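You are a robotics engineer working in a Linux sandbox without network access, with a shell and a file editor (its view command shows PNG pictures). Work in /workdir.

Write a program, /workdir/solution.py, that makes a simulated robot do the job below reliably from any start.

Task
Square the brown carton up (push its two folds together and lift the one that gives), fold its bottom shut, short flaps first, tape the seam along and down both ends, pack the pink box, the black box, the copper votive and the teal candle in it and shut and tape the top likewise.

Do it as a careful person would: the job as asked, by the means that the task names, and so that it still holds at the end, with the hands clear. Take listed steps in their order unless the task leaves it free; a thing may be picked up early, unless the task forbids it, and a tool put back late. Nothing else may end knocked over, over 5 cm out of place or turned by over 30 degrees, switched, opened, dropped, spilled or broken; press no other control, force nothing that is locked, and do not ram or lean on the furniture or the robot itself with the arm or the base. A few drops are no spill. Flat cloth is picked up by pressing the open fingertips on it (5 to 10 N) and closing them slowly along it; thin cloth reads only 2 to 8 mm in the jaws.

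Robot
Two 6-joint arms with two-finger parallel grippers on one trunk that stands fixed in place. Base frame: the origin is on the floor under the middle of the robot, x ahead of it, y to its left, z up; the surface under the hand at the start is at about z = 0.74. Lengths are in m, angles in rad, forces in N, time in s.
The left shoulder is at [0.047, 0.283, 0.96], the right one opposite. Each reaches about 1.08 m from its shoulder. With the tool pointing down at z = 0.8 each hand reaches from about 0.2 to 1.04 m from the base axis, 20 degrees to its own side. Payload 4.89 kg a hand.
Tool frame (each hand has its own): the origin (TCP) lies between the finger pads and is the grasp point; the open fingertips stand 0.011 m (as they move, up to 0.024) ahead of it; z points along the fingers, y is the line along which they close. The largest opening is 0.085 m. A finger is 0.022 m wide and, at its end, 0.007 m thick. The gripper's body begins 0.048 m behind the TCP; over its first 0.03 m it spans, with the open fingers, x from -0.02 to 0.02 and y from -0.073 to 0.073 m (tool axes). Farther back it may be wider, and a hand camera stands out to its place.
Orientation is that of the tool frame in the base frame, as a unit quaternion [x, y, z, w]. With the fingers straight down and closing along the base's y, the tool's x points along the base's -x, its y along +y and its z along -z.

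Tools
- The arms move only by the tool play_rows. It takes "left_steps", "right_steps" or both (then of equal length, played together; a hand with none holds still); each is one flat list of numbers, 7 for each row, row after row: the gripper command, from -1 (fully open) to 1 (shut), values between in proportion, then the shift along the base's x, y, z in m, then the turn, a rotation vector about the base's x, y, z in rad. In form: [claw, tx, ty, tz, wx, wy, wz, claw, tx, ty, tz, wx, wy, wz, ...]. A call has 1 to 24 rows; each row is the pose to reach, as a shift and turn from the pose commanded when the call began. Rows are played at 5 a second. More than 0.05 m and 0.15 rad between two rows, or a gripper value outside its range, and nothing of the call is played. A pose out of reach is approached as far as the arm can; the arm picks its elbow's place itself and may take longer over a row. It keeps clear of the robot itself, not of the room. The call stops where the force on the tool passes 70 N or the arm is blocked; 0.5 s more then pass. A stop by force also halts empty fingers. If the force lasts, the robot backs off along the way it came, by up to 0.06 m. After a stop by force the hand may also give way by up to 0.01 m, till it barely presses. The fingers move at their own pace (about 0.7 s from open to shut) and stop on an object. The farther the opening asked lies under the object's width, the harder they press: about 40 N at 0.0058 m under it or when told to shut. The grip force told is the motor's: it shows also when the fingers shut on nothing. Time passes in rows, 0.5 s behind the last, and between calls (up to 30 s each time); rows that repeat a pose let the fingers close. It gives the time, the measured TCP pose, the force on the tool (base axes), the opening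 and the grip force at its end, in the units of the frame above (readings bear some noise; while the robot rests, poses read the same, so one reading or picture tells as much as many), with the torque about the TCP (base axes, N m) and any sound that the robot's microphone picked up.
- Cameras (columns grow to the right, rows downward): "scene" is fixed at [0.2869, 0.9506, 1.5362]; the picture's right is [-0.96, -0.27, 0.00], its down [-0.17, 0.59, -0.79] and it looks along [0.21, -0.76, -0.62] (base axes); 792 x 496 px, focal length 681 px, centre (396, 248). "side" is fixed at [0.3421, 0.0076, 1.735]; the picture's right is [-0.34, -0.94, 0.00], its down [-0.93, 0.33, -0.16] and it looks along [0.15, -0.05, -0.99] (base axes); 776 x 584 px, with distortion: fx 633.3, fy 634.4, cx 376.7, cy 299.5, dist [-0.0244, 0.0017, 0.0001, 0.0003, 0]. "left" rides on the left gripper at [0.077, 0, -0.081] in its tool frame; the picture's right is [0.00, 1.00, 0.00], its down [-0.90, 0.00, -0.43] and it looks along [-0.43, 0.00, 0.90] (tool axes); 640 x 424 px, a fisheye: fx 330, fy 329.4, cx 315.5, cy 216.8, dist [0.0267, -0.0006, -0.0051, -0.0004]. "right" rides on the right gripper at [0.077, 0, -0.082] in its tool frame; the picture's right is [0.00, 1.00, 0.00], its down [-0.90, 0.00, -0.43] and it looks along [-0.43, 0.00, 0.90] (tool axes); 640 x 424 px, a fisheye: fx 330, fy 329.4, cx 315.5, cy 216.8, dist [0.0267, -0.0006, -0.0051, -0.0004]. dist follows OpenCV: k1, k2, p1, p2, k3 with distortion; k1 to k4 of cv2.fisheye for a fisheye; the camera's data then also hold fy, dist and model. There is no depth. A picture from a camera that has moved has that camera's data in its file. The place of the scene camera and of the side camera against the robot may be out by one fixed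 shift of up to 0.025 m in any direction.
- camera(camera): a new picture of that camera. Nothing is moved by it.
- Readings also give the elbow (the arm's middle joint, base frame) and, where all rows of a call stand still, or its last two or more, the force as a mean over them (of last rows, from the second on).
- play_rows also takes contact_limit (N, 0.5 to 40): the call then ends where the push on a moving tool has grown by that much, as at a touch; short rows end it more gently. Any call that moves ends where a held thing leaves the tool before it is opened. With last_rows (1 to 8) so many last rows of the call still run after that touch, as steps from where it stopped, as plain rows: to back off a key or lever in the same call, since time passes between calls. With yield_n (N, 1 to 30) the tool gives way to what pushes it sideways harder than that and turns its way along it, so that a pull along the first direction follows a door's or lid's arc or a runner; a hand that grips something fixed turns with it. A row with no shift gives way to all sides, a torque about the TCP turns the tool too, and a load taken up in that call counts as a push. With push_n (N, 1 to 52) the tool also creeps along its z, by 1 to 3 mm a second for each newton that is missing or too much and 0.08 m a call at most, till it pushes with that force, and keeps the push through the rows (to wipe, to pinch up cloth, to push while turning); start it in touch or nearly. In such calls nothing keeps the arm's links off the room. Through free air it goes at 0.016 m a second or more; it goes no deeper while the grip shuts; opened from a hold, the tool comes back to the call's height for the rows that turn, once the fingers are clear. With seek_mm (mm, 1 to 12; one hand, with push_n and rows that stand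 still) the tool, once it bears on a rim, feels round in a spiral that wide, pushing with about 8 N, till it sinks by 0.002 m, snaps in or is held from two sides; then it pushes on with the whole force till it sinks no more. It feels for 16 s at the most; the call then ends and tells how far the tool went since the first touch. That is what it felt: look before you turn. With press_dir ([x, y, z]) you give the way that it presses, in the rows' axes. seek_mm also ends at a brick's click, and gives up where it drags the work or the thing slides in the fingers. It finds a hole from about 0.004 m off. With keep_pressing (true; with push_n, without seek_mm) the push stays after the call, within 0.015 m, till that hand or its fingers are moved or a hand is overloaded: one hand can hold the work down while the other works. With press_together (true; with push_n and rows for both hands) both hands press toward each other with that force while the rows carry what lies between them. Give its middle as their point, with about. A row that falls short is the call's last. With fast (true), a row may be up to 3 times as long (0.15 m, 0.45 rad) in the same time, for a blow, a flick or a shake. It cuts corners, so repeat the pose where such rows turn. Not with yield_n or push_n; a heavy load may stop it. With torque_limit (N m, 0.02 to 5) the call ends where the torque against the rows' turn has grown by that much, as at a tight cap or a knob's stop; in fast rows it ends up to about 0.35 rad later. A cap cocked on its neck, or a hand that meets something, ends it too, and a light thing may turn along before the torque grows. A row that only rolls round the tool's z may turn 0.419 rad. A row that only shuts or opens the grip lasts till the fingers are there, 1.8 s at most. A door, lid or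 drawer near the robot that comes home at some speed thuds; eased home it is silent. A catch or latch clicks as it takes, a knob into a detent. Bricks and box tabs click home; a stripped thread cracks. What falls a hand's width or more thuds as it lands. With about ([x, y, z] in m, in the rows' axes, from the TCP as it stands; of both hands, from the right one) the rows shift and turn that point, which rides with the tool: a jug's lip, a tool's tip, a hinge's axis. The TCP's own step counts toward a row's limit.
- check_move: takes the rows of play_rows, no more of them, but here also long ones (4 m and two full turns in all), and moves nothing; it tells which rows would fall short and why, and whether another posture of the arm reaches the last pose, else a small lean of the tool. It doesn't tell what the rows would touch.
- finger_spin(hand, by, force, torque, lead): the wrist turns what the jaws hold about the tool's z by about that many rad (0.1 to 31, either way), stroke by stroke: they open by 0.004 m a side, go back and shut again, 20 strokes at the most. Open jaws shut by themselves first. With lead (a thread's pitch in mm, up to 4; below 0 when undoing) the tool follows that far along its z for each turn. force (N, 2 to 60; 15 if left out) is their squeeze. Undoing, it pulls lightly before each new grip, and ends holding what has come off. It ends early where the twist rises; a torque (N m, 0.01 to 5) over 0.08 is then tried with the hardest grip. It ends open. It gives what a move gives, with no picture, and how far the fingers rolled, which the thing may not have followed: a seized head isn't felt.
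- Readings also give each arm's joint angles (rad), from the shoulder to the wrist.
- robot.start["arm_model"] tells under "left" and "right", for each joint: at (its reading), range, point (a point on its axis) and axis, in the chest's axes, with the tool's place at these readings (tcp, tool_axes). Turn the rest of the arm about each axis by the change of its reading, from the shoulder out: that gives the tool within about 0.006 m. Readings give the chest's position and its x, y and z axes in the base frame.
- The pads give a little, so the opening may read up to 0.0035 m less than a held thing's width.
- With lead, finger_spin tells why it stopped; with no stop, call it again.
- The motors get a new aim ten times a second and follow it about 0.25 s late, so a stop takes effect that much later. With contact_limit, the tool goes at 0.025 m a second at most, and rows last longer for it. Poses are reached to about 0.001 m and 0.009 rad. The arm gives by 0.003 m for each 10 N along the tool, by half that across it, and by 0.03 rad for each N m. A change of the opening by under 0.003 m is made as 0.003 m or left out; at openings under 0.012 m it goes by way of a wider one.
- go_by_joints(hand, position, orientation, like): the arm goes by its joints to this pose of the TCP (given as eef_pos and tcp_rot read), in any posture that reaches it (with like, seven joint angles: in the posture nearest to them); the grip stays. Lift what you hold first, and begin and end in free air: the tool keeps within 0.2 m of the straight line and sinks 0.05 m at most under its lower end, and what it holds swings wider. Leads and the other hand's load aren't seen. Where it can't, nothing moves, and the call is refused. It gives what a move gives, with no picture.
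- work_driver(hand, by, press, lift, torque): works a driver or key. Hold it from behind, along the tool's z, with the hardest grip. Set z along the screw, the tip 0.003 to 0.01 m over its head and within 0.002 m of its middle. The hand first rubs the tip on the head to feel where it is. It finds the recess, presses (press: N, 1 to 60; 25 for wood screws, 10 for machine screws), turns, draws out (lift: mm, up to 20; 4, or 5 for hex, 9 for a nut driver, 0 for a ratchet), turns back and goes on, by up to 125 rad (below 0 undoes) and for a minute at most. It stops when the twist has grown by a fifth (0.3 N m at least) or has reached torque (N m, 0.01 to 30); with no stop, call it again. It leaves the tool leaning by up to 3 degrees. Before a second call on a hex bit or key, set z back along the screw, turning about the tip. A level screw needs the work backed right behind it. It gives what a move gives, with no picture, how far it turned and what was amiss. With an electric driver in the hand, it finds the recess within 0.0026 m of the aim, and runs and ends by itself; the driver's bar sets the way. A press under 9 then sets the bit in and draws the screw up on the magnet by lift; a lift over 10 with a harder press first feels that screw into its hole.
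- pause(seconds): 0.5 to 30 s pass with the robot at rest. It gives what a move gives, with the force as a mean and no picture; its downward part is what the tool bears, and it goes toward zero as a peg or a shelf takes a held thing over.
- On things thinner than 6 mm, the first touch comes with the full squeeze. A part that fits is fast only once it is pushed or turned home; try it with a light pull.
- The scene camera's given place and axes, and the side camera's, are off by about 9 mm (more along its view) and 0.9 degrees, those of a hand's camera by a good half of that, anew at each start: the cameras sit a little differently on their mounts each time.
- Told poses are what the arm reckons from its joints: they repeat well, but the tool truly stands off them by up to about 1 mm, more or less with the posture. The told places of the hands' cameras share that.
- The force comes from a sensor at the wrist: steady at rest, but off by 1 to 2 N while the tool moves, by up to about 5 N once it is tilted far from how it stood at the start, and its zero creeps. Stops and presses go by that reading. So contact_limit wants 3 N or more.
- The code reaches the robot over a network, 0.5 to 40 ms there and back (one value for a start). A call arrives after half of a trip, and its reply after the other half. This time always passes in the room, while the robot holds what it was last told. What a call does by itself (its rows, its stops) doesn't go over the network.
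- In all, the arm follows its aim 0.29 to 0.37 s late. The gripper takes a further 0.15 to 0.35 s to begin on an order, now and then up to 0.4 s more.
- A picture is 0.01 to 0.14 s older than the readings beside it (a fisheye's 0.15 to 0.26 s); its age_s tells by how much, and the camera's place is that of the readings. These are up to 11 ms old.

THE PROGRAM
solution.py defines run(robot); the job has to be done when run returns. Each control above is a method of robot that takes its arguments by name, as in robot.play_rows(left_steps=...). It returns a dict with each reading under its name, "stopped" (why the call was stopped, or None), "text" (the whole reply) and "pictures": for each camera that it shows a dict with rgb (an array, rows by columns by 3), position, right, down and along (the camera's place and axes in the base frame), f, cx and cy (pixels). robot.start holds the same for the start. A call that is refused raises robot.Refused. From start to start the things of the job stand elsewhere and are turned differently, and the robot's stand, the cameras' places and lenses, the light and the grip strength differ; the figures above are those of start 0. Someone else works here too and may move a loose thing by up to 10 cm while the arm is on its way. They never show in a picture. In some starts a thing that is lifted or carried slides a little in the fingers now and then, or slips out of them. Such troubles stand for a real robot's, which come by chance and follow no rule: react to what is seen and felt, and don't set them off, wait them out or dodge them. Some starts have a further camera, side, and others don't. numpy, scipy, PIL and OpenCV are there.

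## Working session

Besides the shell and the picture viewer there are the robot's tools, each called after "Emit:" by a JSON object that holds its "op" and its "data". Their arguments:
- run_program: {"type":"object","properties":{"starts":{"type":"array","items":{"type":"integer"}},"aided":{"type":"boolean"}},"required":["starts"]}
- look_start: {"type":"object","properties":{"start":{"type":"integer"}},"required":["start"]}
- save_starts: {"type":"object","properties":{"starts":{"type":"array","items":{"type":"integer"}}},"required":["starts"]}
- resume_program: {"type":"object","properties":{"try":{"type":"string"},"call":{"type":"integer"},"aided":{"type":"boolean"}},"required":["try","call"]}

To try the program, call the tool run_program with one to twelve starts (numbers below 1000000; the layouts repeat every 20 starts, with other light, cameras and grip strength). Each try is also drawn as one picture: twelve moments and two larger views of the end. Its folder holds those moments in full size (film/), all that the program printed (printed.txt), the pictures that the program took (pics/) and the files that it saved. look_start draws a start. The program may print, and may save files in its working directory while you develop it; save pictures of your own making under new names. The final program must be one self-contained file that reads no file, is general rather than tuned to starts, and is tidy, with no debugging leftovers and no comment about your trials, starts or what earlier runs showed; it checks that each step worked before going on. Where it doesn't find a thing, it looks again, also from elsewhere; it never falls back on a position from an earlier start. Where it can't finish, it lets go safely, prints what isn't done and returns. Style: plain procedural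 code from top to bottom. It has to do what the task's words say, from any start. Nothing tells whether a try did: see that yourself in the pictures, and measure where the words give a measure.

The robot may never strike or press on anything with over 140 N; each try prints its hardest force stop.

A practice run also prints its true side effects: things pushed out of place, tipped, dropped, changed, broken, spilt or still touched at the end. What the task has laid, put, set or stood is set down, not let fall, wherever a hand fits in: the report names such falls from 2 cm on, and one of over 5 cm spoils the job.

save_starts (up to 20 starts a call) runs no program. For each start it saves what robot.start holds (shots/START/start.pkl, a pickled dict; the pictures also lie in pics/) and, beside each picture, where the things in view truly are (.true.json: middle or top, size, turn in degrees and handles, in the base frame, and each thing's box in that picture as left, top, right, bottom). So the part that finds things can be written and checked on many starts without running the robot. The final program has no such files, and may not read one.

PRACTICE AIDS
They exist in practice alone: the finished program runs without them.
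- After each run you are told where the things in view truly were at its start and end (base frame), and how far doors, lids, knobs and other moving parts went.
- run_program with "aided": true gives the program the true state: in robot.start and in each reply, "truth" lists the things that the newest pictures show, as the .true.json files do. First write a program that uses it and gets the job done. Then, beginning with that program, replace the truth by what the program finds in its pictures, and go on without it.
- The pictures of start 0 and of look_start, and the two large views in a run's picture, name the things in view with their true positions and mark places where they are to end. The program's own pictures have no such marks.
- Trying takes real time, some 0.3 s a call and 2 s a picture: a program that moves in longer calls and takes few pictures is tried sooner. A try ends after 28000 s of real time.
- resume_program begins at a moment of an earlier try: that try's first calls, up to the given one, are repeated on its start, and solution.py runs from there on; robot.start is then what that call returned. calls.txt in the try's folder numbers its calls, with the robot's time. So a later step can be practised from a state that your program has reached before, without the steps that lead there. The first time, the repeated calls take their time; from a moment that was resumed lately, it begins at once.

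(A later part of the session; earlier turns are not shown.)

```bash
cd /workdir && cat src/p0_base.py src/p1_arm.py
```

```text
"""Set up a flat carton, tape its bottom, pack four goods in it and tape its top, with two arms."""
import itertools

import cv2
import numpy as np
from scipy.ndimage import uniform_filter
from scipy.optimize import least_squares
from scipy.spatial import ConvexHull
from scipy.spatial.transform import Rotation

X, Y, Z = np.eye(3)
HANDS = ('left', 'right')
SIDE = {'left': 1, 'right': -1}
WIDE = 0.085
TABLE = 0.74

# What the program knows: the last readings, what it has commanded, and where things are.
W = {}


class Stuck(Exception):
    """A step did not work and cannot be made good."""


# ---------------------------------------------------------------- poses

inv = np.linalg.inv
norm = np.linalg.norm


def vec(*values):
    return np.array(values[0] if len(values) == 1 else values, float)


def unit(v):
    return vec(v) / np.maximum(norm(v, axis=-1, keepdims=True), 1e-12)


def sin(degrees):
    return np.sin(np.radians(degrees))


def cos(degrees):
    return np.cos(np.radians(degrees))


def pose(place, axes=np.eye(3)):
    T = np.eye(4)
    T[:3, :3], T[:3, 3] = axes, place
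    return T


def shift(*way):
    return pose(vec(*way))


def up(height):
    return shift(0, 0, height)


def turn(axis, degrees, point=(0, 0, 0)):
    R = Rotation.from_rotvec(unit(axis) * np.radians(degrees)).as_matrix()
    return pose(vec(point) - R @ vec(point), R)


def flat_pose(x, y, yaw):
    """A frame on the table top."""
    return shift(x, y, TABLE) @ turn(Z, yaw)


def heading(T):
    return np.degrees(np.arctan2(T[1, 0], T[0, 0]))


def wrap(degrees, period=360):
    return (degrees + period / 2) % period - period / 2


def apply(T, points):
    return vec(points) @ T[:3, :3].T + T[:3, 3]


def tool(place, z, x):
    z = unit(z)
    x = unit(x - z * (x @ z))
    return pose(place, np.c_[x, np.cross(z, x), z])


def tip_ahead(opening):
    """How far the fingertips stand ahead of the TCP."""
    return np.sqrt(0.057 ** 2 - (opening / 2 - 0.005) ** 2) - 0.0325


def tip(place, z, x, opening=0.0):
    """The tool pose that has the middle between the fingertips at this place."""
    return tool(vec(place) - unit(z) * tip_ahead(opening), z, x)


def lean(degrees, toward):
    """The way the fingers point when the hand leans over from the vertical."""
    return -Z * cos(degrees) - unit(toward) * sin(degrees)


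def between(T0, T1):
    return T1[:3, 3] - T0[:3, 3], Rotation.from_matrix(T1[:3, :3] @ T0[:3, :3].T).as_rotvec()


def blend(T0, T1, share):
    way, spin = between(T0, T1)
    return pose(T0[:3, 3] + share * way, Rotation.from_rotvec(share * spin).as_matrix() @ T0[:3, :3])


# ---------------------------------------------------------------- talking to the robot

def note(reply, settle=()):
    """Keep the readings; for the hands in settle, further moves count from where they truly are."""
    if 'left_eef_pos' in reply:
        W['reply'] = {key: value for key, value in reply.items() if key != 'pictures'}
        for hand in HANDS:
            W['at'][hand] = pose(reply[hand + '_eef_pos'], Rotation.from_quat(reply[hand + '_tcp_rot']).as_matrix())
            if hand in settle:
                W['aim'][hand] = W['at'][hand]


def force(hand):
    return vec(W['reply'][hand + '_contact_force'])


def opening(hand):
    return W['reply'][hand + '_opening']


def grip_force(hand):
    return W['reply'][hand + '_finger_force']


def gripping(hand):
    return grip_force(hand) > 2 and opening(hand) > 0.0008


def heard(sound):
    return ' '.join(W['heard']).count(sound)


def play(rows, **options):
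    """Play one pose a row for each hand given. Returns why the robot stopped, or None."""
    total = len(next(iter(rows.values())))
    done = 0
    while done < total:
        count = int(np.ceil((total - done) / np.ceil((total - done) / 24)))
        steps = {}
        for hand, poses in rows.items():
            claw = float(np.clip(1 - 2 * W['grip'][hand] / WIDE, -1, 1))
            steps[hand + '_steps'] = [float(value) for T in poses[done:done + count]
                                      for value in (claw, *np.concatenate(between(W['aim'][hand], T)))]
        reply = W['robot'].play_rows(**steps, **options)
        done += count
        W['aim'].update({hand: poses[done - 1] for hand, poses in rows.items()})
        stop = reply['stopped'] or ('out of reach' if 'hand out of reach' in reply['text'] else None)
        note(reply, HANDS if reply['stopped'] else rows if stop else ())
        W['heard'] += [line for line in reply['text'].split('\n') if line.startswith('heard')]
        for hand in W['load']:
            W['lost'] = W['at'][hand] if gripping(hand) or stop else W['lost']
        if stop and 'held thing left' in stop and all(gripping(hand) for hand in W['load'] if hand in stop.split(':')[0]):
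            row = done - count + int(stop.split()[3]) - 1
            return move(**{hand: poses[row:] for hand, poses in rows.items()}, step=0.049, **options)
        if stop:
            return stop
    return None


def move(left=None, right=None, step=0.04, hold=0, **options):
    """Go straight from pose to pose, both hands in step. Returns why the robot stopped, or None."""
    paths = {hand: [path] if np.ndim(path) == 2 else list(path)
             for hand, path in zip(HANDS, (left, right)) if path is not None}
    length = max(map(len, paths.values()))
    paths = {hand: [W['aim'][hand]] + path + path[-1:] * (length - len(path)) for hand, path in paths.items()}
    rows = {hand: [] for hand in paths}
    for i in range(length):
        legs = [between(path[i], path[i + 1]) for path in paths.values()]
        count = int(max(max(norm(way) / step, norm(spin) / 0.145) for way, spin in legs) - 1e-6) + 1
        for hand, path in paths.items():
            rows[hand] += [blend(path[i], path[i + 1], (k + 1) / count) for k in range(count)]
    return play({hand: poses + poses[-1:] * hold for hand, poses in rows.items()}, **options)


def must(stop, doing):
    if stop:
        raise Stuck('%s: %s' % (doing, stop))


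def grip(hold=3, **openings):
    W['grip'].update(openings)
    return move(**{hand: W['aim'][hand] for hand in openings}, hold=hold)


# ---------------------------------------------------------------- the arms and the room they need

UPPER_ARM, FOREARM, WRIST_OFFSET, WRIST_LINK, HAND_LENGTH = 0.425, 0.392, 0.134, 0.1, 0.242


def skeleton(hand, q):
    """The tool poses, and balls round the arm's links, for joint angles q[..., 6]."""
    side, base = SIDE[hand], W['base'][hand]
    pan, shoulder, elbow, wrist, swivel, roll = np.moveaxis(q, -1, 0)[..., None]
    out = np.cos(pan) * X - side * np.sin(pan) * Y
    inward = -np.sin(pan) * X - side * np.cos(pan) * Y
    upper, fore, back = (np.sin(a) * out + np.cos(a) * Z for a in (shoulder, shoulder + elbow, shoulder + elbow - wrist))
    link = side * np.cross(back, inward)
    z = np.cos(swivel) * inward - np.sin(swivel) * back
    x = side * np.sin(roll) * np.cross(z, link) - np.cos(roll) * link
    p_elbow = base + UPPER_ARM * upper
    p_wrist = p_elbow + FOREARM * fore
    p_link = p_wrist + WRIST_OFFSET * inward
    p_hand = p_link + WRIST_LINK * link
    T = np.zeros(q.shape[:-1] + (4, 4))
    T[..., :3, :], T[..., 3, 3] = np.stack([x, np.cross(z, x), z, p_hand + HAND_LENGTH * z], -1), 1
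    balls = [base + 0.138 * inward + k * UPPER_ARM * upper for k in np.linspace(0, 1, 7)]
    balls += [p_elbow + 0.07 * inward, p_elbow + 0.01 * inward]
    balls += [p_elbow + 0.007 * inward + k * FOREARM * fore for k in np.linspace(1 / 7, 1, 7)]
    balls += [p_wrist - 0.02 * inward, p_wrist + 0.06 * inward, p_link - 0.02 * link, p_link + 0.04 * link]
    balls += [p_hand + k * z for k in (-0.02, 0.03, 0.08)]
    return T, np.stack(balls, -2)


ARM_RADII = vec([0.088, 0.08, 0.08, 0.085, 0.09, 0.095, 0.104, 0.062, 0.06] + [0.044] * 7 + [0.046] * 4 + [0.046, 0.043, 0.043])


def solve_joints(hand, T):
    """Joint angles for tool poses T[..., 4, 4], with the elbow up; nan where the arm is too short."""
    side = SIDE[hand]
    x, z = T[..., :3, 0], T[..., :3, 2]
    d = T[..., :3, 3] - HAND_LENGTH * z - W['base'][hand]
    with np.errstate(invalid='ignore'):
        radius = np.sqrt(d[..., 0] ** 2 + d[..., 1] ** 2 - WRIST_OFFSET ** 2)
        pan = -side * np.arctan2(d[..., 1], d[..., 0]) - np.arctan2(WRIST_OFFSET, radius)
        out = np.cos(pan)[..., None] * X - side * np.sin(pan)[..., None] * Y
        inward = -np.sin(pan)[..., None] * X - side * np.cos(pan)[..., None] * Y
        swivel = np.arccos(np.sum(z * inward, -1))
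        pitch = np.arctan2(-np.sum(z * out, -1), -z[..., 2])
        link = np.cos(pitch)[..., None] * out - np.sin(pitch)[..., None] * Z
        a, b = radius - WRIST_LINK * np.cos(pitch), d[..., 2] + WRIST_LINK * np.sin(pitch)
        elbow = np.arccos((a * a + b * b - UPPER_ARM ** 2 - FOREARM ** 2) / (2 * UPPER_ARM * FOREARM))
    shoulder = np.arctan2(a, b) - np.arctan2(FOREARM * np.sin(elbow), UPPER_ARM + FOREARM * np.cos(elbow))
    roll = np.arctan2(side * np.sum(x * np.cross(z, link), -1), -np.sum(x * link, -1))
    return np.stack([pan, shoulder, elbow, shoulder + elbow - pitch, swivel, roll], -1)


def hand_balls(gap):
    """Balls (x, y, z, radius) round the gripper and its camera, in the tool frame."""
    end, half = tip_ahead(gap), gap / 2
    finger = [(x, half + 0.0035, end - 0.004, 0.005) for x in (-0.007, 0.007)]
    finger += [(x, half + 0.007, end - 0.018, 0.009) for x in (-0.004, 0.004)]
    joint, knuckle = vec(0, half + 0.019, end - 0.059, 0.014), vec(0, 0.049 + min(gap / 7, 0.008), -0.07 - 0.28 * gap, 0.014)
    finger += [(0, half + 0.007, end - 0.036, 0.013), (0, half / 2 + 0.012, -0.055, 0.02), joint, (joint + knuckle) / 2, knuckle]
    body = [(0, 0, -0.085, 0.034), (0, 0, -0.12, 0.04), (-0.032, 0, -0.105, 0.027), (0.075, 0, -0.097, 0.027),
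            (0.045, 0, -0.108, 0.024)]
    return vec(body + finger + [(x, -y, z, r) for x, y, z, r in finger])


def block(T, size):
    """An obstacle, as the six planes of a box that stands on the origin of frame T."""
    normals = np.r_[T[:3, :3].T, -T[:3, :3].T]
    reach = vec(size[0] / 2, size[1] / 2, size[2], size[0] / 2, size[1] / 2, 0)
    return np.c_[normals, -normals @ T[:3, 3] - reach]


def ball_gap(balls, obstacles):
    """How far balls[..., n, 4] stay from the nearest obstacle."""
    gap = np.full(balls.shape[:-2], np.inf)
    for planes in obstacles:
        outside = (balls[..., :3] @ planes[:, :3].T + planes[:, 3]).max(-1)
        gap = np.minimum(gap, (outside - balls[..., 3]).min(-1))
    return gap


def pair_gap(a, b):
    squares = (np.sum(a[..., :3] ** 2, -1)[..., :, None] + np.sum(b[..., :3] ** 2, -1)[..., None, :]
               - 2 * a[..., :3] @ np.swapaxes(b[..., :3], -1, -2))
    return (np.sqrt(np.abs(squares)) - a[..., :, None, 3] - b[..., None, :, 3]).min((-1, -2))


def carried(T, balls):
    """Balls that ride with the poses T[..., 4, 4]."""
    centres = balls[:, :3] @ np.swapaxes(T[..., :3, :3], -1, -2) + T[..., None, :3, 3]
    return np.concatenate([centres, np.broadcast_to(balls[:, 3:], centres.shape[:-1] + (1,))], -1)


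def arm_balls(hand, q, gap, load=None):
    T, centres = skeleton(hand, q)
    arm = np.concatenate([centres, np.broadcast_to(ARM_RADII[:, None], centres.shape[:-1] + (1,))], -1)
    return np.concatenate([arm, carried(T, hand_balls(gap) if load is None else np.r_[hand_balls(gap), load])], -2)


def arm_room(hand, q, balls, obstacles):
    """The least room that an arm has to obstacles, to itself, to its joints' limits and to a wrist right over the shoulder."""
    low, high = W['limits'][hand]
    bend = q[..., 1] + q[..., 2]
    radius = UPPER_ARM * np.sin(q[..., 1]) + FOREARM * np.sin(bend) + WRIST_LINK * np.cos(bend - q[..., 3])
    slack = np.minimum(np.minimum(q - low, high - q).min(-1) * 0.3, radius - 0.1)
    own = np.minimum(pair_gap(balls[..., :5, :], balls[..., 18:, :]), pair_gap(balls[..., 9:17, :], balls[..., 23:, :]) + 0.015)
    table = (balls[..., 2] - balls[..., 3]).min(-1) - TABLE + 0.025
    return np.nan_to_num(np.min([slack, own, table, ball_gap(balls, obstacles)], 0), nan=-1)


def room(q, obstacles, gaps, loads=None, only=None):
    """The least room that the arms (or only one of them) have at joint angles q[hand][..., 6]."""
    balls = {hand: arm_balls(hand, q[hand], gaps[hand], (loads or {}).get(hand)) for hand in q}
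    least = [arm_room(hand, q[hand], balls[hand], obstacles) for hand in q if only in (None, hand)]
    if len(q) == 2:
        least.append(np.nan_to_num(pair_gap(balls['left'], balls['right']), nan=-1))
    return np.min(np.broadcast_arrays(*least), 0)


def obstacles(*but):
    return [planes for name, planes in W['blocks'].items() if name not in but]


def joint_route(start, goal, blocks, gaps, moving):
    """Corner points (12 angles each) of a short way between two postures that keeps clear of everything."""
    only = None if moving.all() else HANDS[int(moving[6])]

    def judge(corners):
        share = np.linspace(0, 1, 15)[:, None]
        q = (corners[:, :-1, None] * (1 - share) + corners[:, 1:, None] * share).reshape(len(corners), -1, 12)
        free = room({'left': q[..., :6], 'right': q[..., 6:]}, blocks, gaps, W['load'], only)
        near = np.minimum(free[:, :1] + 0.05 * np.abs(q - start).max(-1), free[:, -1:] + 0.05 * np.abs(q - goal).max(-1))
        lack = np.maximum(np.minimum(0.03, near - 0.003) - free, 0).max(1)
        return norm(np.diff(corners, axis=1), axis=-1).sum(-1) + norm(corners - straight, axis=-1).sum(-1) / 4 + 150 * lack, lack

    best = straight = np.linspace(start, goal, 4)
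    cost, lack = (value[0] for value in judge(best[None]))
    dice = np.random.default_rng(0)
    spread = moving * np.tile([0.3, 0.25, 0.25, 0.35, 0.35, 0.4], 2)
    for attempt in range(18 if lack > 0.002 else 0):
        if attempt > 4 and lack < 0.006:
            break
        corners = best + dice.uniform(0, 1, (60, 4, 1)) ** 2 * (straight - best) * (attempt % 2)
        if attempt % 4 == 0 and lack > 0.002:
            share = np.repeat(np.sort(dice.choice([0, 0.3, 0.7, 1], (60, 2, 2)), 1), 6, 2)
            corners[:, 1:3] = start + share * (goal - start)
            corners[:, 1:3, [1, 7]] -= moving[[1, 7]] * dice.uniform(0, 0.4, (60, 1, 2))
        corners[:, 1:3] += dice.normal(size=(60, 2, 12)) * spread * dice.uniform(0, 1, (60, 1, 1)) ** (2 + 2 * (attempt % 2))
        costs, lacks = judge(corners)
        if costs.min() < cost:
            best, cost, lack = corners[costs.argmin()], costs.min(), lacks[costs.argmin()]
    if lack > 0.024:
        raise Stuck('no free way for the arms')
    return best


def travel(left=None, right=None, but=(), **openings):
    """Take the hands through free air to these poses, round whatever stands in the way."""
    goals = {hand: T for hand, T in zip(HANDS, (left, right)) if T is not None}
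    gaps = {hand: max(opening(hand), openings.get(hand + '_gap', 0)) for hand in HANDS}
    W['grip'].update({key[:-4]: value for key, value in openings.items()})
    for _ in range(3):
        start = np.concatenate([solve_joints(hand, W['aim'][hand]) for hand in HANDS])
        goal = np.concatenate([solve_joints(hand, goals.get(hand, W['aim'][hand])) for hand in HANDS])
        if np.isnan(goal + start).any():
            raise Stuck('a pose is out of reach')
        moving = np.abs(goal - start).reshape(2, 6).max(1) > 0.01
        corners = joint_route(start, goal, obstacles(*but), gaps, np.repeat(moving, 6)) if moving.any() else [start, goal]
        fine = np.concatenate([np.linspace(a, b, 80) for a, b in zip(corners, corners[1:])])
        poses = {hand: skeleton(hand, fine[:, 6 * i:6 * i + 6])[0] for i, hand in enumerate(HANDS) if hand in goals}
        effort = [np.abs(np.diff(fine, axis=0)).max(1) / 0.16]
        for T in poses.values():
            effort.append(norm(np.diff(T[:, :3, 3], axis=0), axis=1) / 0.042)
            effort.append(norm(np.diff(T[:, :3, :3], axis=0), axis=(1, 2)) / np.sqrt(2) / 0.125)
        spent = np.r_[0, np.cumsum(np.max(effort, 0))]
        picks = np.searchsorted(spent, np.linspace(0, spent[-1], int(spent[-1]) + 2)[1:-1])
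        stop = move(**{hand: [*T[picks], goals[hand]] for hand, T in poses.items()}, step=0.049, hold=2)
        if not stop:
            note(W['reply'], goals)
            return
        if 'held thing left' in stop:
            break
    must(stop, 'on the way')


def start_up(robot):
    """Note how the robot is built and how it stands."""
    W.update(robot=robot, heard=[], lost=np.eye(4))
    W.update({key: {} for key in ('at', 'aim', 'grip', 'load', 'base', 'limits', 'mount', 'askew', 'things')})
    note(robot.start, HANDS)
    for hand in HANDS:
        model = robot.start['arm_model'][hand]
        W['grip'][hand] = opening(hand)
        W['base'][hand] = vec(robot.start['chest position']) + model['point'][0]
        W['mount'][hand] = inv(W['at'][hand]) @ camera_pose(robot.start['pictures'][hand])
        W['askew'][hand] = np.eye(4)
        W['limits'][hand] = np.delete(model['range'], 2, 0).T
        W['limits'][hand][:, 4] = np.radians([12, 168])
        W['limits'][hand][0, 1:3] = np.radians([-55, 15])
        W['limits'][hand][1, 2] = np.radians(160.5)
    W['blocks'] = {'bench': block(up(0.7), (0.35, 1.3, 0.1)), 'mast': block(shift(-0.08, 0, 0.7), (0.01, 0.01, 1.2)),
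                   'head': block(shift(-0.02, 0, 1.49), (0.16, 0.18, 0.17))}
```

```bash
cd /workdir && cat src/p4_moves.py src/p9_run.py src/x_dev.py
```

```text
# ---------------------------------------------------------------- the hands' paths, in the carton's own frame
# x runs along the seam, y to the left and z up from the table. A path is a list of (left, right) tool poses.

AWAY = tool((0.5, 0.55, 1.22), -Z, -X)
ROLLER, HUB = vec(0.1415, -0.0505, 0), vec(0.03, 0.005, 0.056)
GUN_LEAN, GUN_SAG = 25, 41
GUN_BALLS = vec([(0.1415, -0.0505, z, 0.016) for z in (-0.015, 0.015)] + [(0.1, -0.03, 0, 0.03), (0.038, 0.009, 0, 0.06)]
                + [(x, -0.018, 0, 0.017) for x in (-0.145, -0.12, -0.095)])
GUN_BALLS[:, 2] += 0.029
SPOTS = {'pink box': (0.036, 0.029, 0.028, 4), 'black box': (-0.036, -0.031, 0.025, 4),
         'copper votive': (0.038, -0.048, 0.026, 10), 'teal candle': (-0.038, 0.046, 0.024, 10)}


def touching(point, normal, z, x, gap=0.0):
    """The pose in which the shut fingertips, or with a gap the one on the normal's side, touch a face at this point."""
    axes = tool(point, z, x)[:3, :3]
    thick = 0.0035 if gap else 0.007
    return tip(point + normal * (0.011 * abs(normal @ axes[:, 0]) + thick * abs(normal @ axes[:, 1])), z, x, gap)


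def on_flap(out, hinge, bend, radius, face=1):
    """A point on the outer (or inner) face of the flap on that side, and the face's normal."""
    half, height = (LONG, hinge - 0.0035) if out[0] else (SHORT, hinge)
    normal = face * (out * cos(bend) + Z * sin(bend))
    return out * (half - radius * sin(bend)) + Z * (height + radius * cos(bend)) + 0.0018 * normal, normal


def slide_pair(height):
    """Both hands, shut, over the flat carton's walls."""
    return [tip((0, side * 0.1, height), lean(10, side * Y), -X) for side in (1, -1)]


def at_fold(side, y, z, tilt):
    return tool((0, y, z), lean(tilt, side * Y), Y) @ shift(side * 0.011, 0, -tip_ahead(0.05))


def squaring_pair(angle, squeeze):
    """Both hands at the flat carton's folds when its short walls stand at this angle, pushed together by so much."""
    left = vec(0.185 - 0.16 * (1 - cos(min(angle, 90))), 0.0033)
    foot = left - (0.21, 0)
    right = foot + 0.16 * vec(-cos(angle), sin(angle))
    inward = squeeze * unit(left - right)
    sink, tilt = np.interp(angle, (30, 45), (0, 0.011)), np.interp(angle, (45, 100), (6, 30))
    right += sink * (vec(sin(6), -1) if angle < 84 else vec(cos(angle), -sin(angle)))
    return [at_fold(1, left[0] - inward[0], left[1] + 0.022 * (sin(tilt) - sin(6)), tilt), at_fold(-1, *(right + inward), 6)]


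def pressing_path():
    """The right hand goes from the raised fold over the top wall, and down with it."""
    return [at_fold(-1, y, z, 6) for y, z in ((-0.135, 0.148), (-0.1, 0.146), (-0.06, 0.13), (-0.046, 0.112))]


def pinch_pair(slant, back=0.0, shear=0):
    """Both hands on the short bottom flaps of the sleeve, or so far short of them."""
    aside = -(0.015 + back * cos(slant)) * np.tan(np.radians(shear))
    return [tool((side * LONG + aside, 0, 0.2435), (0, cos(slant), -sin(slant)), Z) @ up(-back) for side in (1, -1)]


def carry_frames(start, end, middle, height):
    """Frames that lift the carton, turn it about its middle with that at this height, and set it down."""
    first, last = start @ shift(middle), end @ shift(middle)
    high = [up(TABLE + height - T[2, 3]) @ T for T in (first, last)]
    return [T @ shift(-vec(middle)) for T in [first] + [blend(*high, k) for k in np.linspace(0, 1, 9)] + [last]]


def upend_frames(lying, standing):
    return carry_frames(lying @ LYING, standing, (0, 0, 0.1315), 0.185)


def short_flaps_path(hinge, splay):
    """Both hands, shut, fold the short flaps against each other."""
    path = [[shift(0, 0.03, 0) @ touching(*on_flap(side * X, hinge, bend, radius), lean(tilt, side * X), Y)
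             for side, tilt in ((1, min(30 + 0.3 * bend, 42)), (-1, 30))]
            for bend, radius in ((0, 0.061), (12, 0.061), (25, 0.061), (40, 0.061), (58, 0.056), (76, 0.049), (90, 0.042))]
    outside = [shift(side * (0.012 + FLAP * sin(splay)), 0, 0) @ T for side, T in zip((1, -1), path[0])]
    return [[up(0.05) @ T for T in outside], outside] + path


def straddle_path(hinge):
    """The open right hand folds the near flap again and comes down on both short flaps."""
    return [shift(0.046, -0.018, 0) @ touching(*on_flap(-X, hinge, bend, 0.061), lean(7, -Y), Y, WIDE)
            for bend in (15, 30, 45, 60, 75, 94)]


def left_flap_path(hinge, splay):
    path = [shift(-0.045, 0, 0) @ touching(*on_flap(Y, hinge, bend, radius), lean(45, Y), Y)
            for bend, radius in ((0, 0.065), (15, 0.065), (30, 0.065), (45, 0.063), (60, 0.058), (75, 0.052), (90, 0.046))]
    outside = shift(0, 0.012 + FLAP * sin(splay), -0.005) @ path[0]
    return [shift(0, 0.01, 0.045) @ outside, outside] + path


def right_flap_path(hinge, splay):
    """The half-open right hand folds the right flap and comes down on both long flaps."""
    path = [shift(0.06, 0.0335, 0) @ touching(*on_flap(-Y, hinge, bend, 0.0485), lean(20, X), -X, 0.06)
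            for bend in range(0, 91, 15)]
    outside = shift(0, -0.012 - FLAP * sin(splay), 0) @ path[0]
    return [up(0.06) @ outside, outside] + path


def side_hold(hinge):
    return tip((-0.02, -0.062, hinge), lean(42, (-0.35, -1, 0)), vec(-1, 0.35, 0))


def gun_grip(slant):
    """The left hand on the gun's handle, in the frame of the gun as it lies."""
    return tool((-0.052, -0.018, 0.029), lean(slant, -X), -X)


def taping_pose(hinge, x, z, pitch, twist=0):
    """The left hand when the gun's roller is at x and so far over the hinges, with the gun pitched head forward.

    The hand is pitched on by twist about its grip, which presses the roller on an end wall."""
    axes = np.c_[(sin(pitch), 0, -cos(pitch)), (-cos(pitch), 0, -sin(pitch)), Y]
    hand = pose(vec(x, 0, hinge + z) - axes @ (ROLLER + 0.029 * Z), axes) @ gun_grip(GUN_LEAN)
    return turn(Y, -twist, hand[:3, 3]) @ hand


def truing_pose(hinge, gap):
    """The left hand when the side of the gun's head is at this distance from the carton's left wall."""
    return shift(0, SHORT + 0.031 + gap, 0) @ taping_pose(hinge, 0.01, -0.03, -5)


def gun_load(*slants):
    return np.concatenate([carried(inv(gun_grip(slant)), GUN_BALLS) for slant in slants])


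def squeeze_pair(frame, point, gap, spread):
    """Both hands' fingertips at this distance from the long walls, either side of a point of the carton."""
    middle = apply(frame, point)
    return [tip(middle + side * (SHORT + 0.0018 + gap) * Y, (0.707 * cos(spread), -side * sin(spread), -0.707 * cos(spread)),
                side * Y * (1 if spread < 40 else -1), 0.06) @ shift(0.011 if spread < 40 else -0.011, 0, 0) for side in (1, -1)]


# The taped carton's frame as it stands bottom up, lies on its end and stands upright, and where it is squeezed.
TUMBLES = [np.eye(4), shift(-0.093, 0, 0.1088) @ turn(Y, 90), shift(0, 0, 0.186) @ turn(Y, 180)]
SQUEEZED = [(0, 0, 0.13), (0, 0, 0.12)]


def tumble_path(k, start, end, spread, gap):
    """Both hands' poses through the k-th quarter turn, from carton frame start to end, and the carton's frames."""
    frames = carry_frames(start @ TUMBLES[k], end @ TUMBLES[k + 1], (0, 0, 0.093), 0.165)
    grips = [inv(TUMBLES[k]) @ T for T in squeeze_pair(TUMBLES[k], SQUEEZED[k], gap, spread)]
    return [[frame @ T for T in grips] for frame in frames], frames


def splay_path(out):
    """Both hands, shut, bend two opposite top flaps outward."""
    aside = np.cross(Z, out) * (0.02 if out[0] else -0.03)
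    path = [[shift(side * aside) @ touching(*on_flap(side * out, UPRIGHT, bend, 0.066, -1), lean(12, side * out), side * out)
             for side in (1, -1)] for bend in (0, -12, -24, -36, -48)]
    inside = [shift(-side * 0.012 * out) @ T for side, T in zip((1, -1), path[0])]
    return [[up(0.045) @ T for T in inside], inside] + path


def good_grip(name):
    """The right hand on a good, in the good's frame; it leans toward its camera, which is on the good's +x side."""
    _, _, width, height = GOODS[name]
    return tip((0, 0, height - SPOTS[name][2]), lean(SPOTS[name][3], X), X, width)


def packed_pose(name):
    x, y = SPOTS[name][:2]
    return shift(x, y, 0.0075) @ turn(Z, -90 * np.sign(y))


def box_balls(x, y, z0, z1):
    """Small balls over the faces of a box."""
    cells = vec(list(itertools.product(range(5), range(4), range(5))))
    cells = cells[((cells == 0) | (cells == (4, 3, 4))).any(1)]
    return np.c_[cells / (4, 3, 4) * (2 * x, 2 * y, z1 - z0) + (-x, -y, z0), np.full(len(cells), 0.004)]


# ---------------------------------------------------------------- the job

STEPS = [('find the things', survey),
         ('square the carton up', square_up),
         ('stand it on end', stand_on_end),
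         ('fold its bottom shut', lambda: fold_flaps(BOTTOM_UP)),
         ('tape its bottom', lambda: tape_seam(BOTTOM_UP)),
         ('turn it upright', turn_over),
         ('spread its top flaps', splay_flaps),
         ('pack the goods', pack_goods),
         ('fold its top shut', lambda: fold_flaps(UPRIGHT)),
         ('tape its top', lambda: tape_seam(UPRIGHT))]


def let_go():
    """Put down what is held, as far as that can be done, and take the hands off the work."""
    chores = []
    if 'left' in W['load'] and holds_gun():
        chores += [clear_gun, return_gun]
    if 'right' in W['load'] and gripping('right'):
        chores.append(put_down)
    chores += [lambda hand=hand: move(**{hand: nudged(hand, 0.08 * Z)}, contact_limit=15) for hand in reversed(HANDS)]
    for chore in chores:
        try:
            chore()
        except Exception as why:
            print('While letting go:', why)


def run(robot):
    """Do the steps in their order; each checks its own work and raises Stuck if it cannot be made good."""
    start_up(robot)
    for i, (_, step) in enumerate(STEPS):
        try:
            step()
        except Exception as why:
            let_go()
            print('Stopped: %s. Not done: %s.' % (why, '; '.join(what for what, _ in STEPS[i:])))
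            return
    print('The carton is set up, packed and taped.')

import pickle, copy, traceback, time as _time
DEV = dict(log=open('log.txt', 'w'), pics=[], states={}, truth={})
np.set_printoptions(suppress=True, precision=3, linewidth=200)


def trace(*a):
    def f(x):
        if np.shape(x) == (4, 4):
            return '(%.3f %.3f %.3f | %.1f)' % (*x[:3, 3], heading(x))
        return np.round(x * 1.0, 3) if isinstance(x, (float, np.ndarray, np.floating)) else x
    print('%6.1f' % W['reply']['time'], *[f(x) for x in a], file=DEV['log'], flush=True)


def snapshot(name):
    DEV['states'][name] = copy.deepcopy({k: v for k, v in W.items() if k != 'robot'})
    pickle.dump(DEV['states'], open('state.pkl', 'wb'))


class Proxy:
    def __init__(self, robot):
        self.r, self.start, self.Refused = robot, robot.start, robot.Refused

    def __getattr__(self, name):
        def call(**k):
            r = getattr(self.r, name)(**k)
            if name == 'camera':
                p = r['pictures'][k['camera']]
                t = r.get('truth') or []
                t = {x['name']: x for x in (t['things'] if isinstance(t, dict) else t)}
                DEV['truth'].update(t)
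                DEV['pics'].append(dict({a: b for a, b in p.items() if a != 'rgb'}, hand=k['camera'], at=dict(W['at']), truth=t, t=W['reply']['time'],
                                        reply=W['reply'], askew=W['askew'], things=dict(W['things']), blocks=dict(W['blocks'])))
                pickle.dump(DEV['pics'], open('views.pkl', 'wb'))
                c = t.get('brown carton')
                g = t.get('red tape gun')
                if g and 'left' in W['load'] and len(W['load']) == 1:
                    G = inv(W['at']['left'] @ inv(gun_grip(GUN_LEAN)))
                    m = apply(G, g['centre']) - 0.029 * Z
                    d = m + 0.029 * Z - apply(G, g['handles'][0])
                    trace('gun off', (m * 1000).round(), 'twist %.1f lean %.1f' % (np.degrees(np.arctan2(d[2], d[0])), np.degrees(np.arctan2(d[1], d[0])) - 10.8), W['reply']['left_ft_torque'])
                if c:
                    trace('  pic', len(DEV['pics']) - 1, k['camera'], 'TRUE', c['centre'], c.get('yaw'), c.get('tilt'),
                          ' '.join('%s=%d' % (''.join(w[0] for w in n.split()[2:]), x['now']) for n, x in sorted(t.items()) if 'now' in x and 'carton' in n))
                else:
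                    trace('  pic', len(DEV['pics']) - 1, k['camera'])
            else:
                extra = ' | '.join(l for l in r['text'].split('\n') if not l.startswith(('left_', 'right_', 'time', 'chest', 'left joints', 'right joints')))
                print('%6.1f' % r['time'], '   .', *['%s%s F%s o%.0f' % (h[0], np.round(vec(r[h + '_eef_pos']) * 1000).astype(int).tolist(), r[h + '_contact_force'], r[h + '_opening'] * 1000) + ('g%.0f' % r[h + '_finger_force'] if r[h + '_finger_force'] > 2 and r[h + '_opening'] > .001 else '')
                                                 for h in HANDS], extra[:230], file=DEV['log'], flush=True)
                if DEV.get('spy'):
                    note(r)
                    self.camera(camera='scene')
            return r
        return call


def run(robot):
    if not STATE:
        start_up(Proxy(robot))
    else:
        W['robot'] = Proxy(robot)
        W.update(pickle.loads(__import__('zlib').decompress(__import__('base64').b64decode(STATE))))
    for i, (what, step) in list(enumerate(STEPS))[FIRST:LAST]:
        snapshot(i)
        DEV['spy'] = i in SPY
        trace('=====', i, what)
        try:
            step()
        except (Exception, SystemExit) as why:
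            print('FAILED', i, what, repr(why)[:200], 't=%.0f' % W['reply']['time'])
            trace(traceback.format_exc())
            W['robot'].camera(camera='scene')
            isinstance(why, SystemExit) or let_go()
            break
    else:
        snapshot(i + 1)
        print('done', i, 't=%.0f' % W['reply']['time'])
    W['robot'].camera(camera='scene')
```

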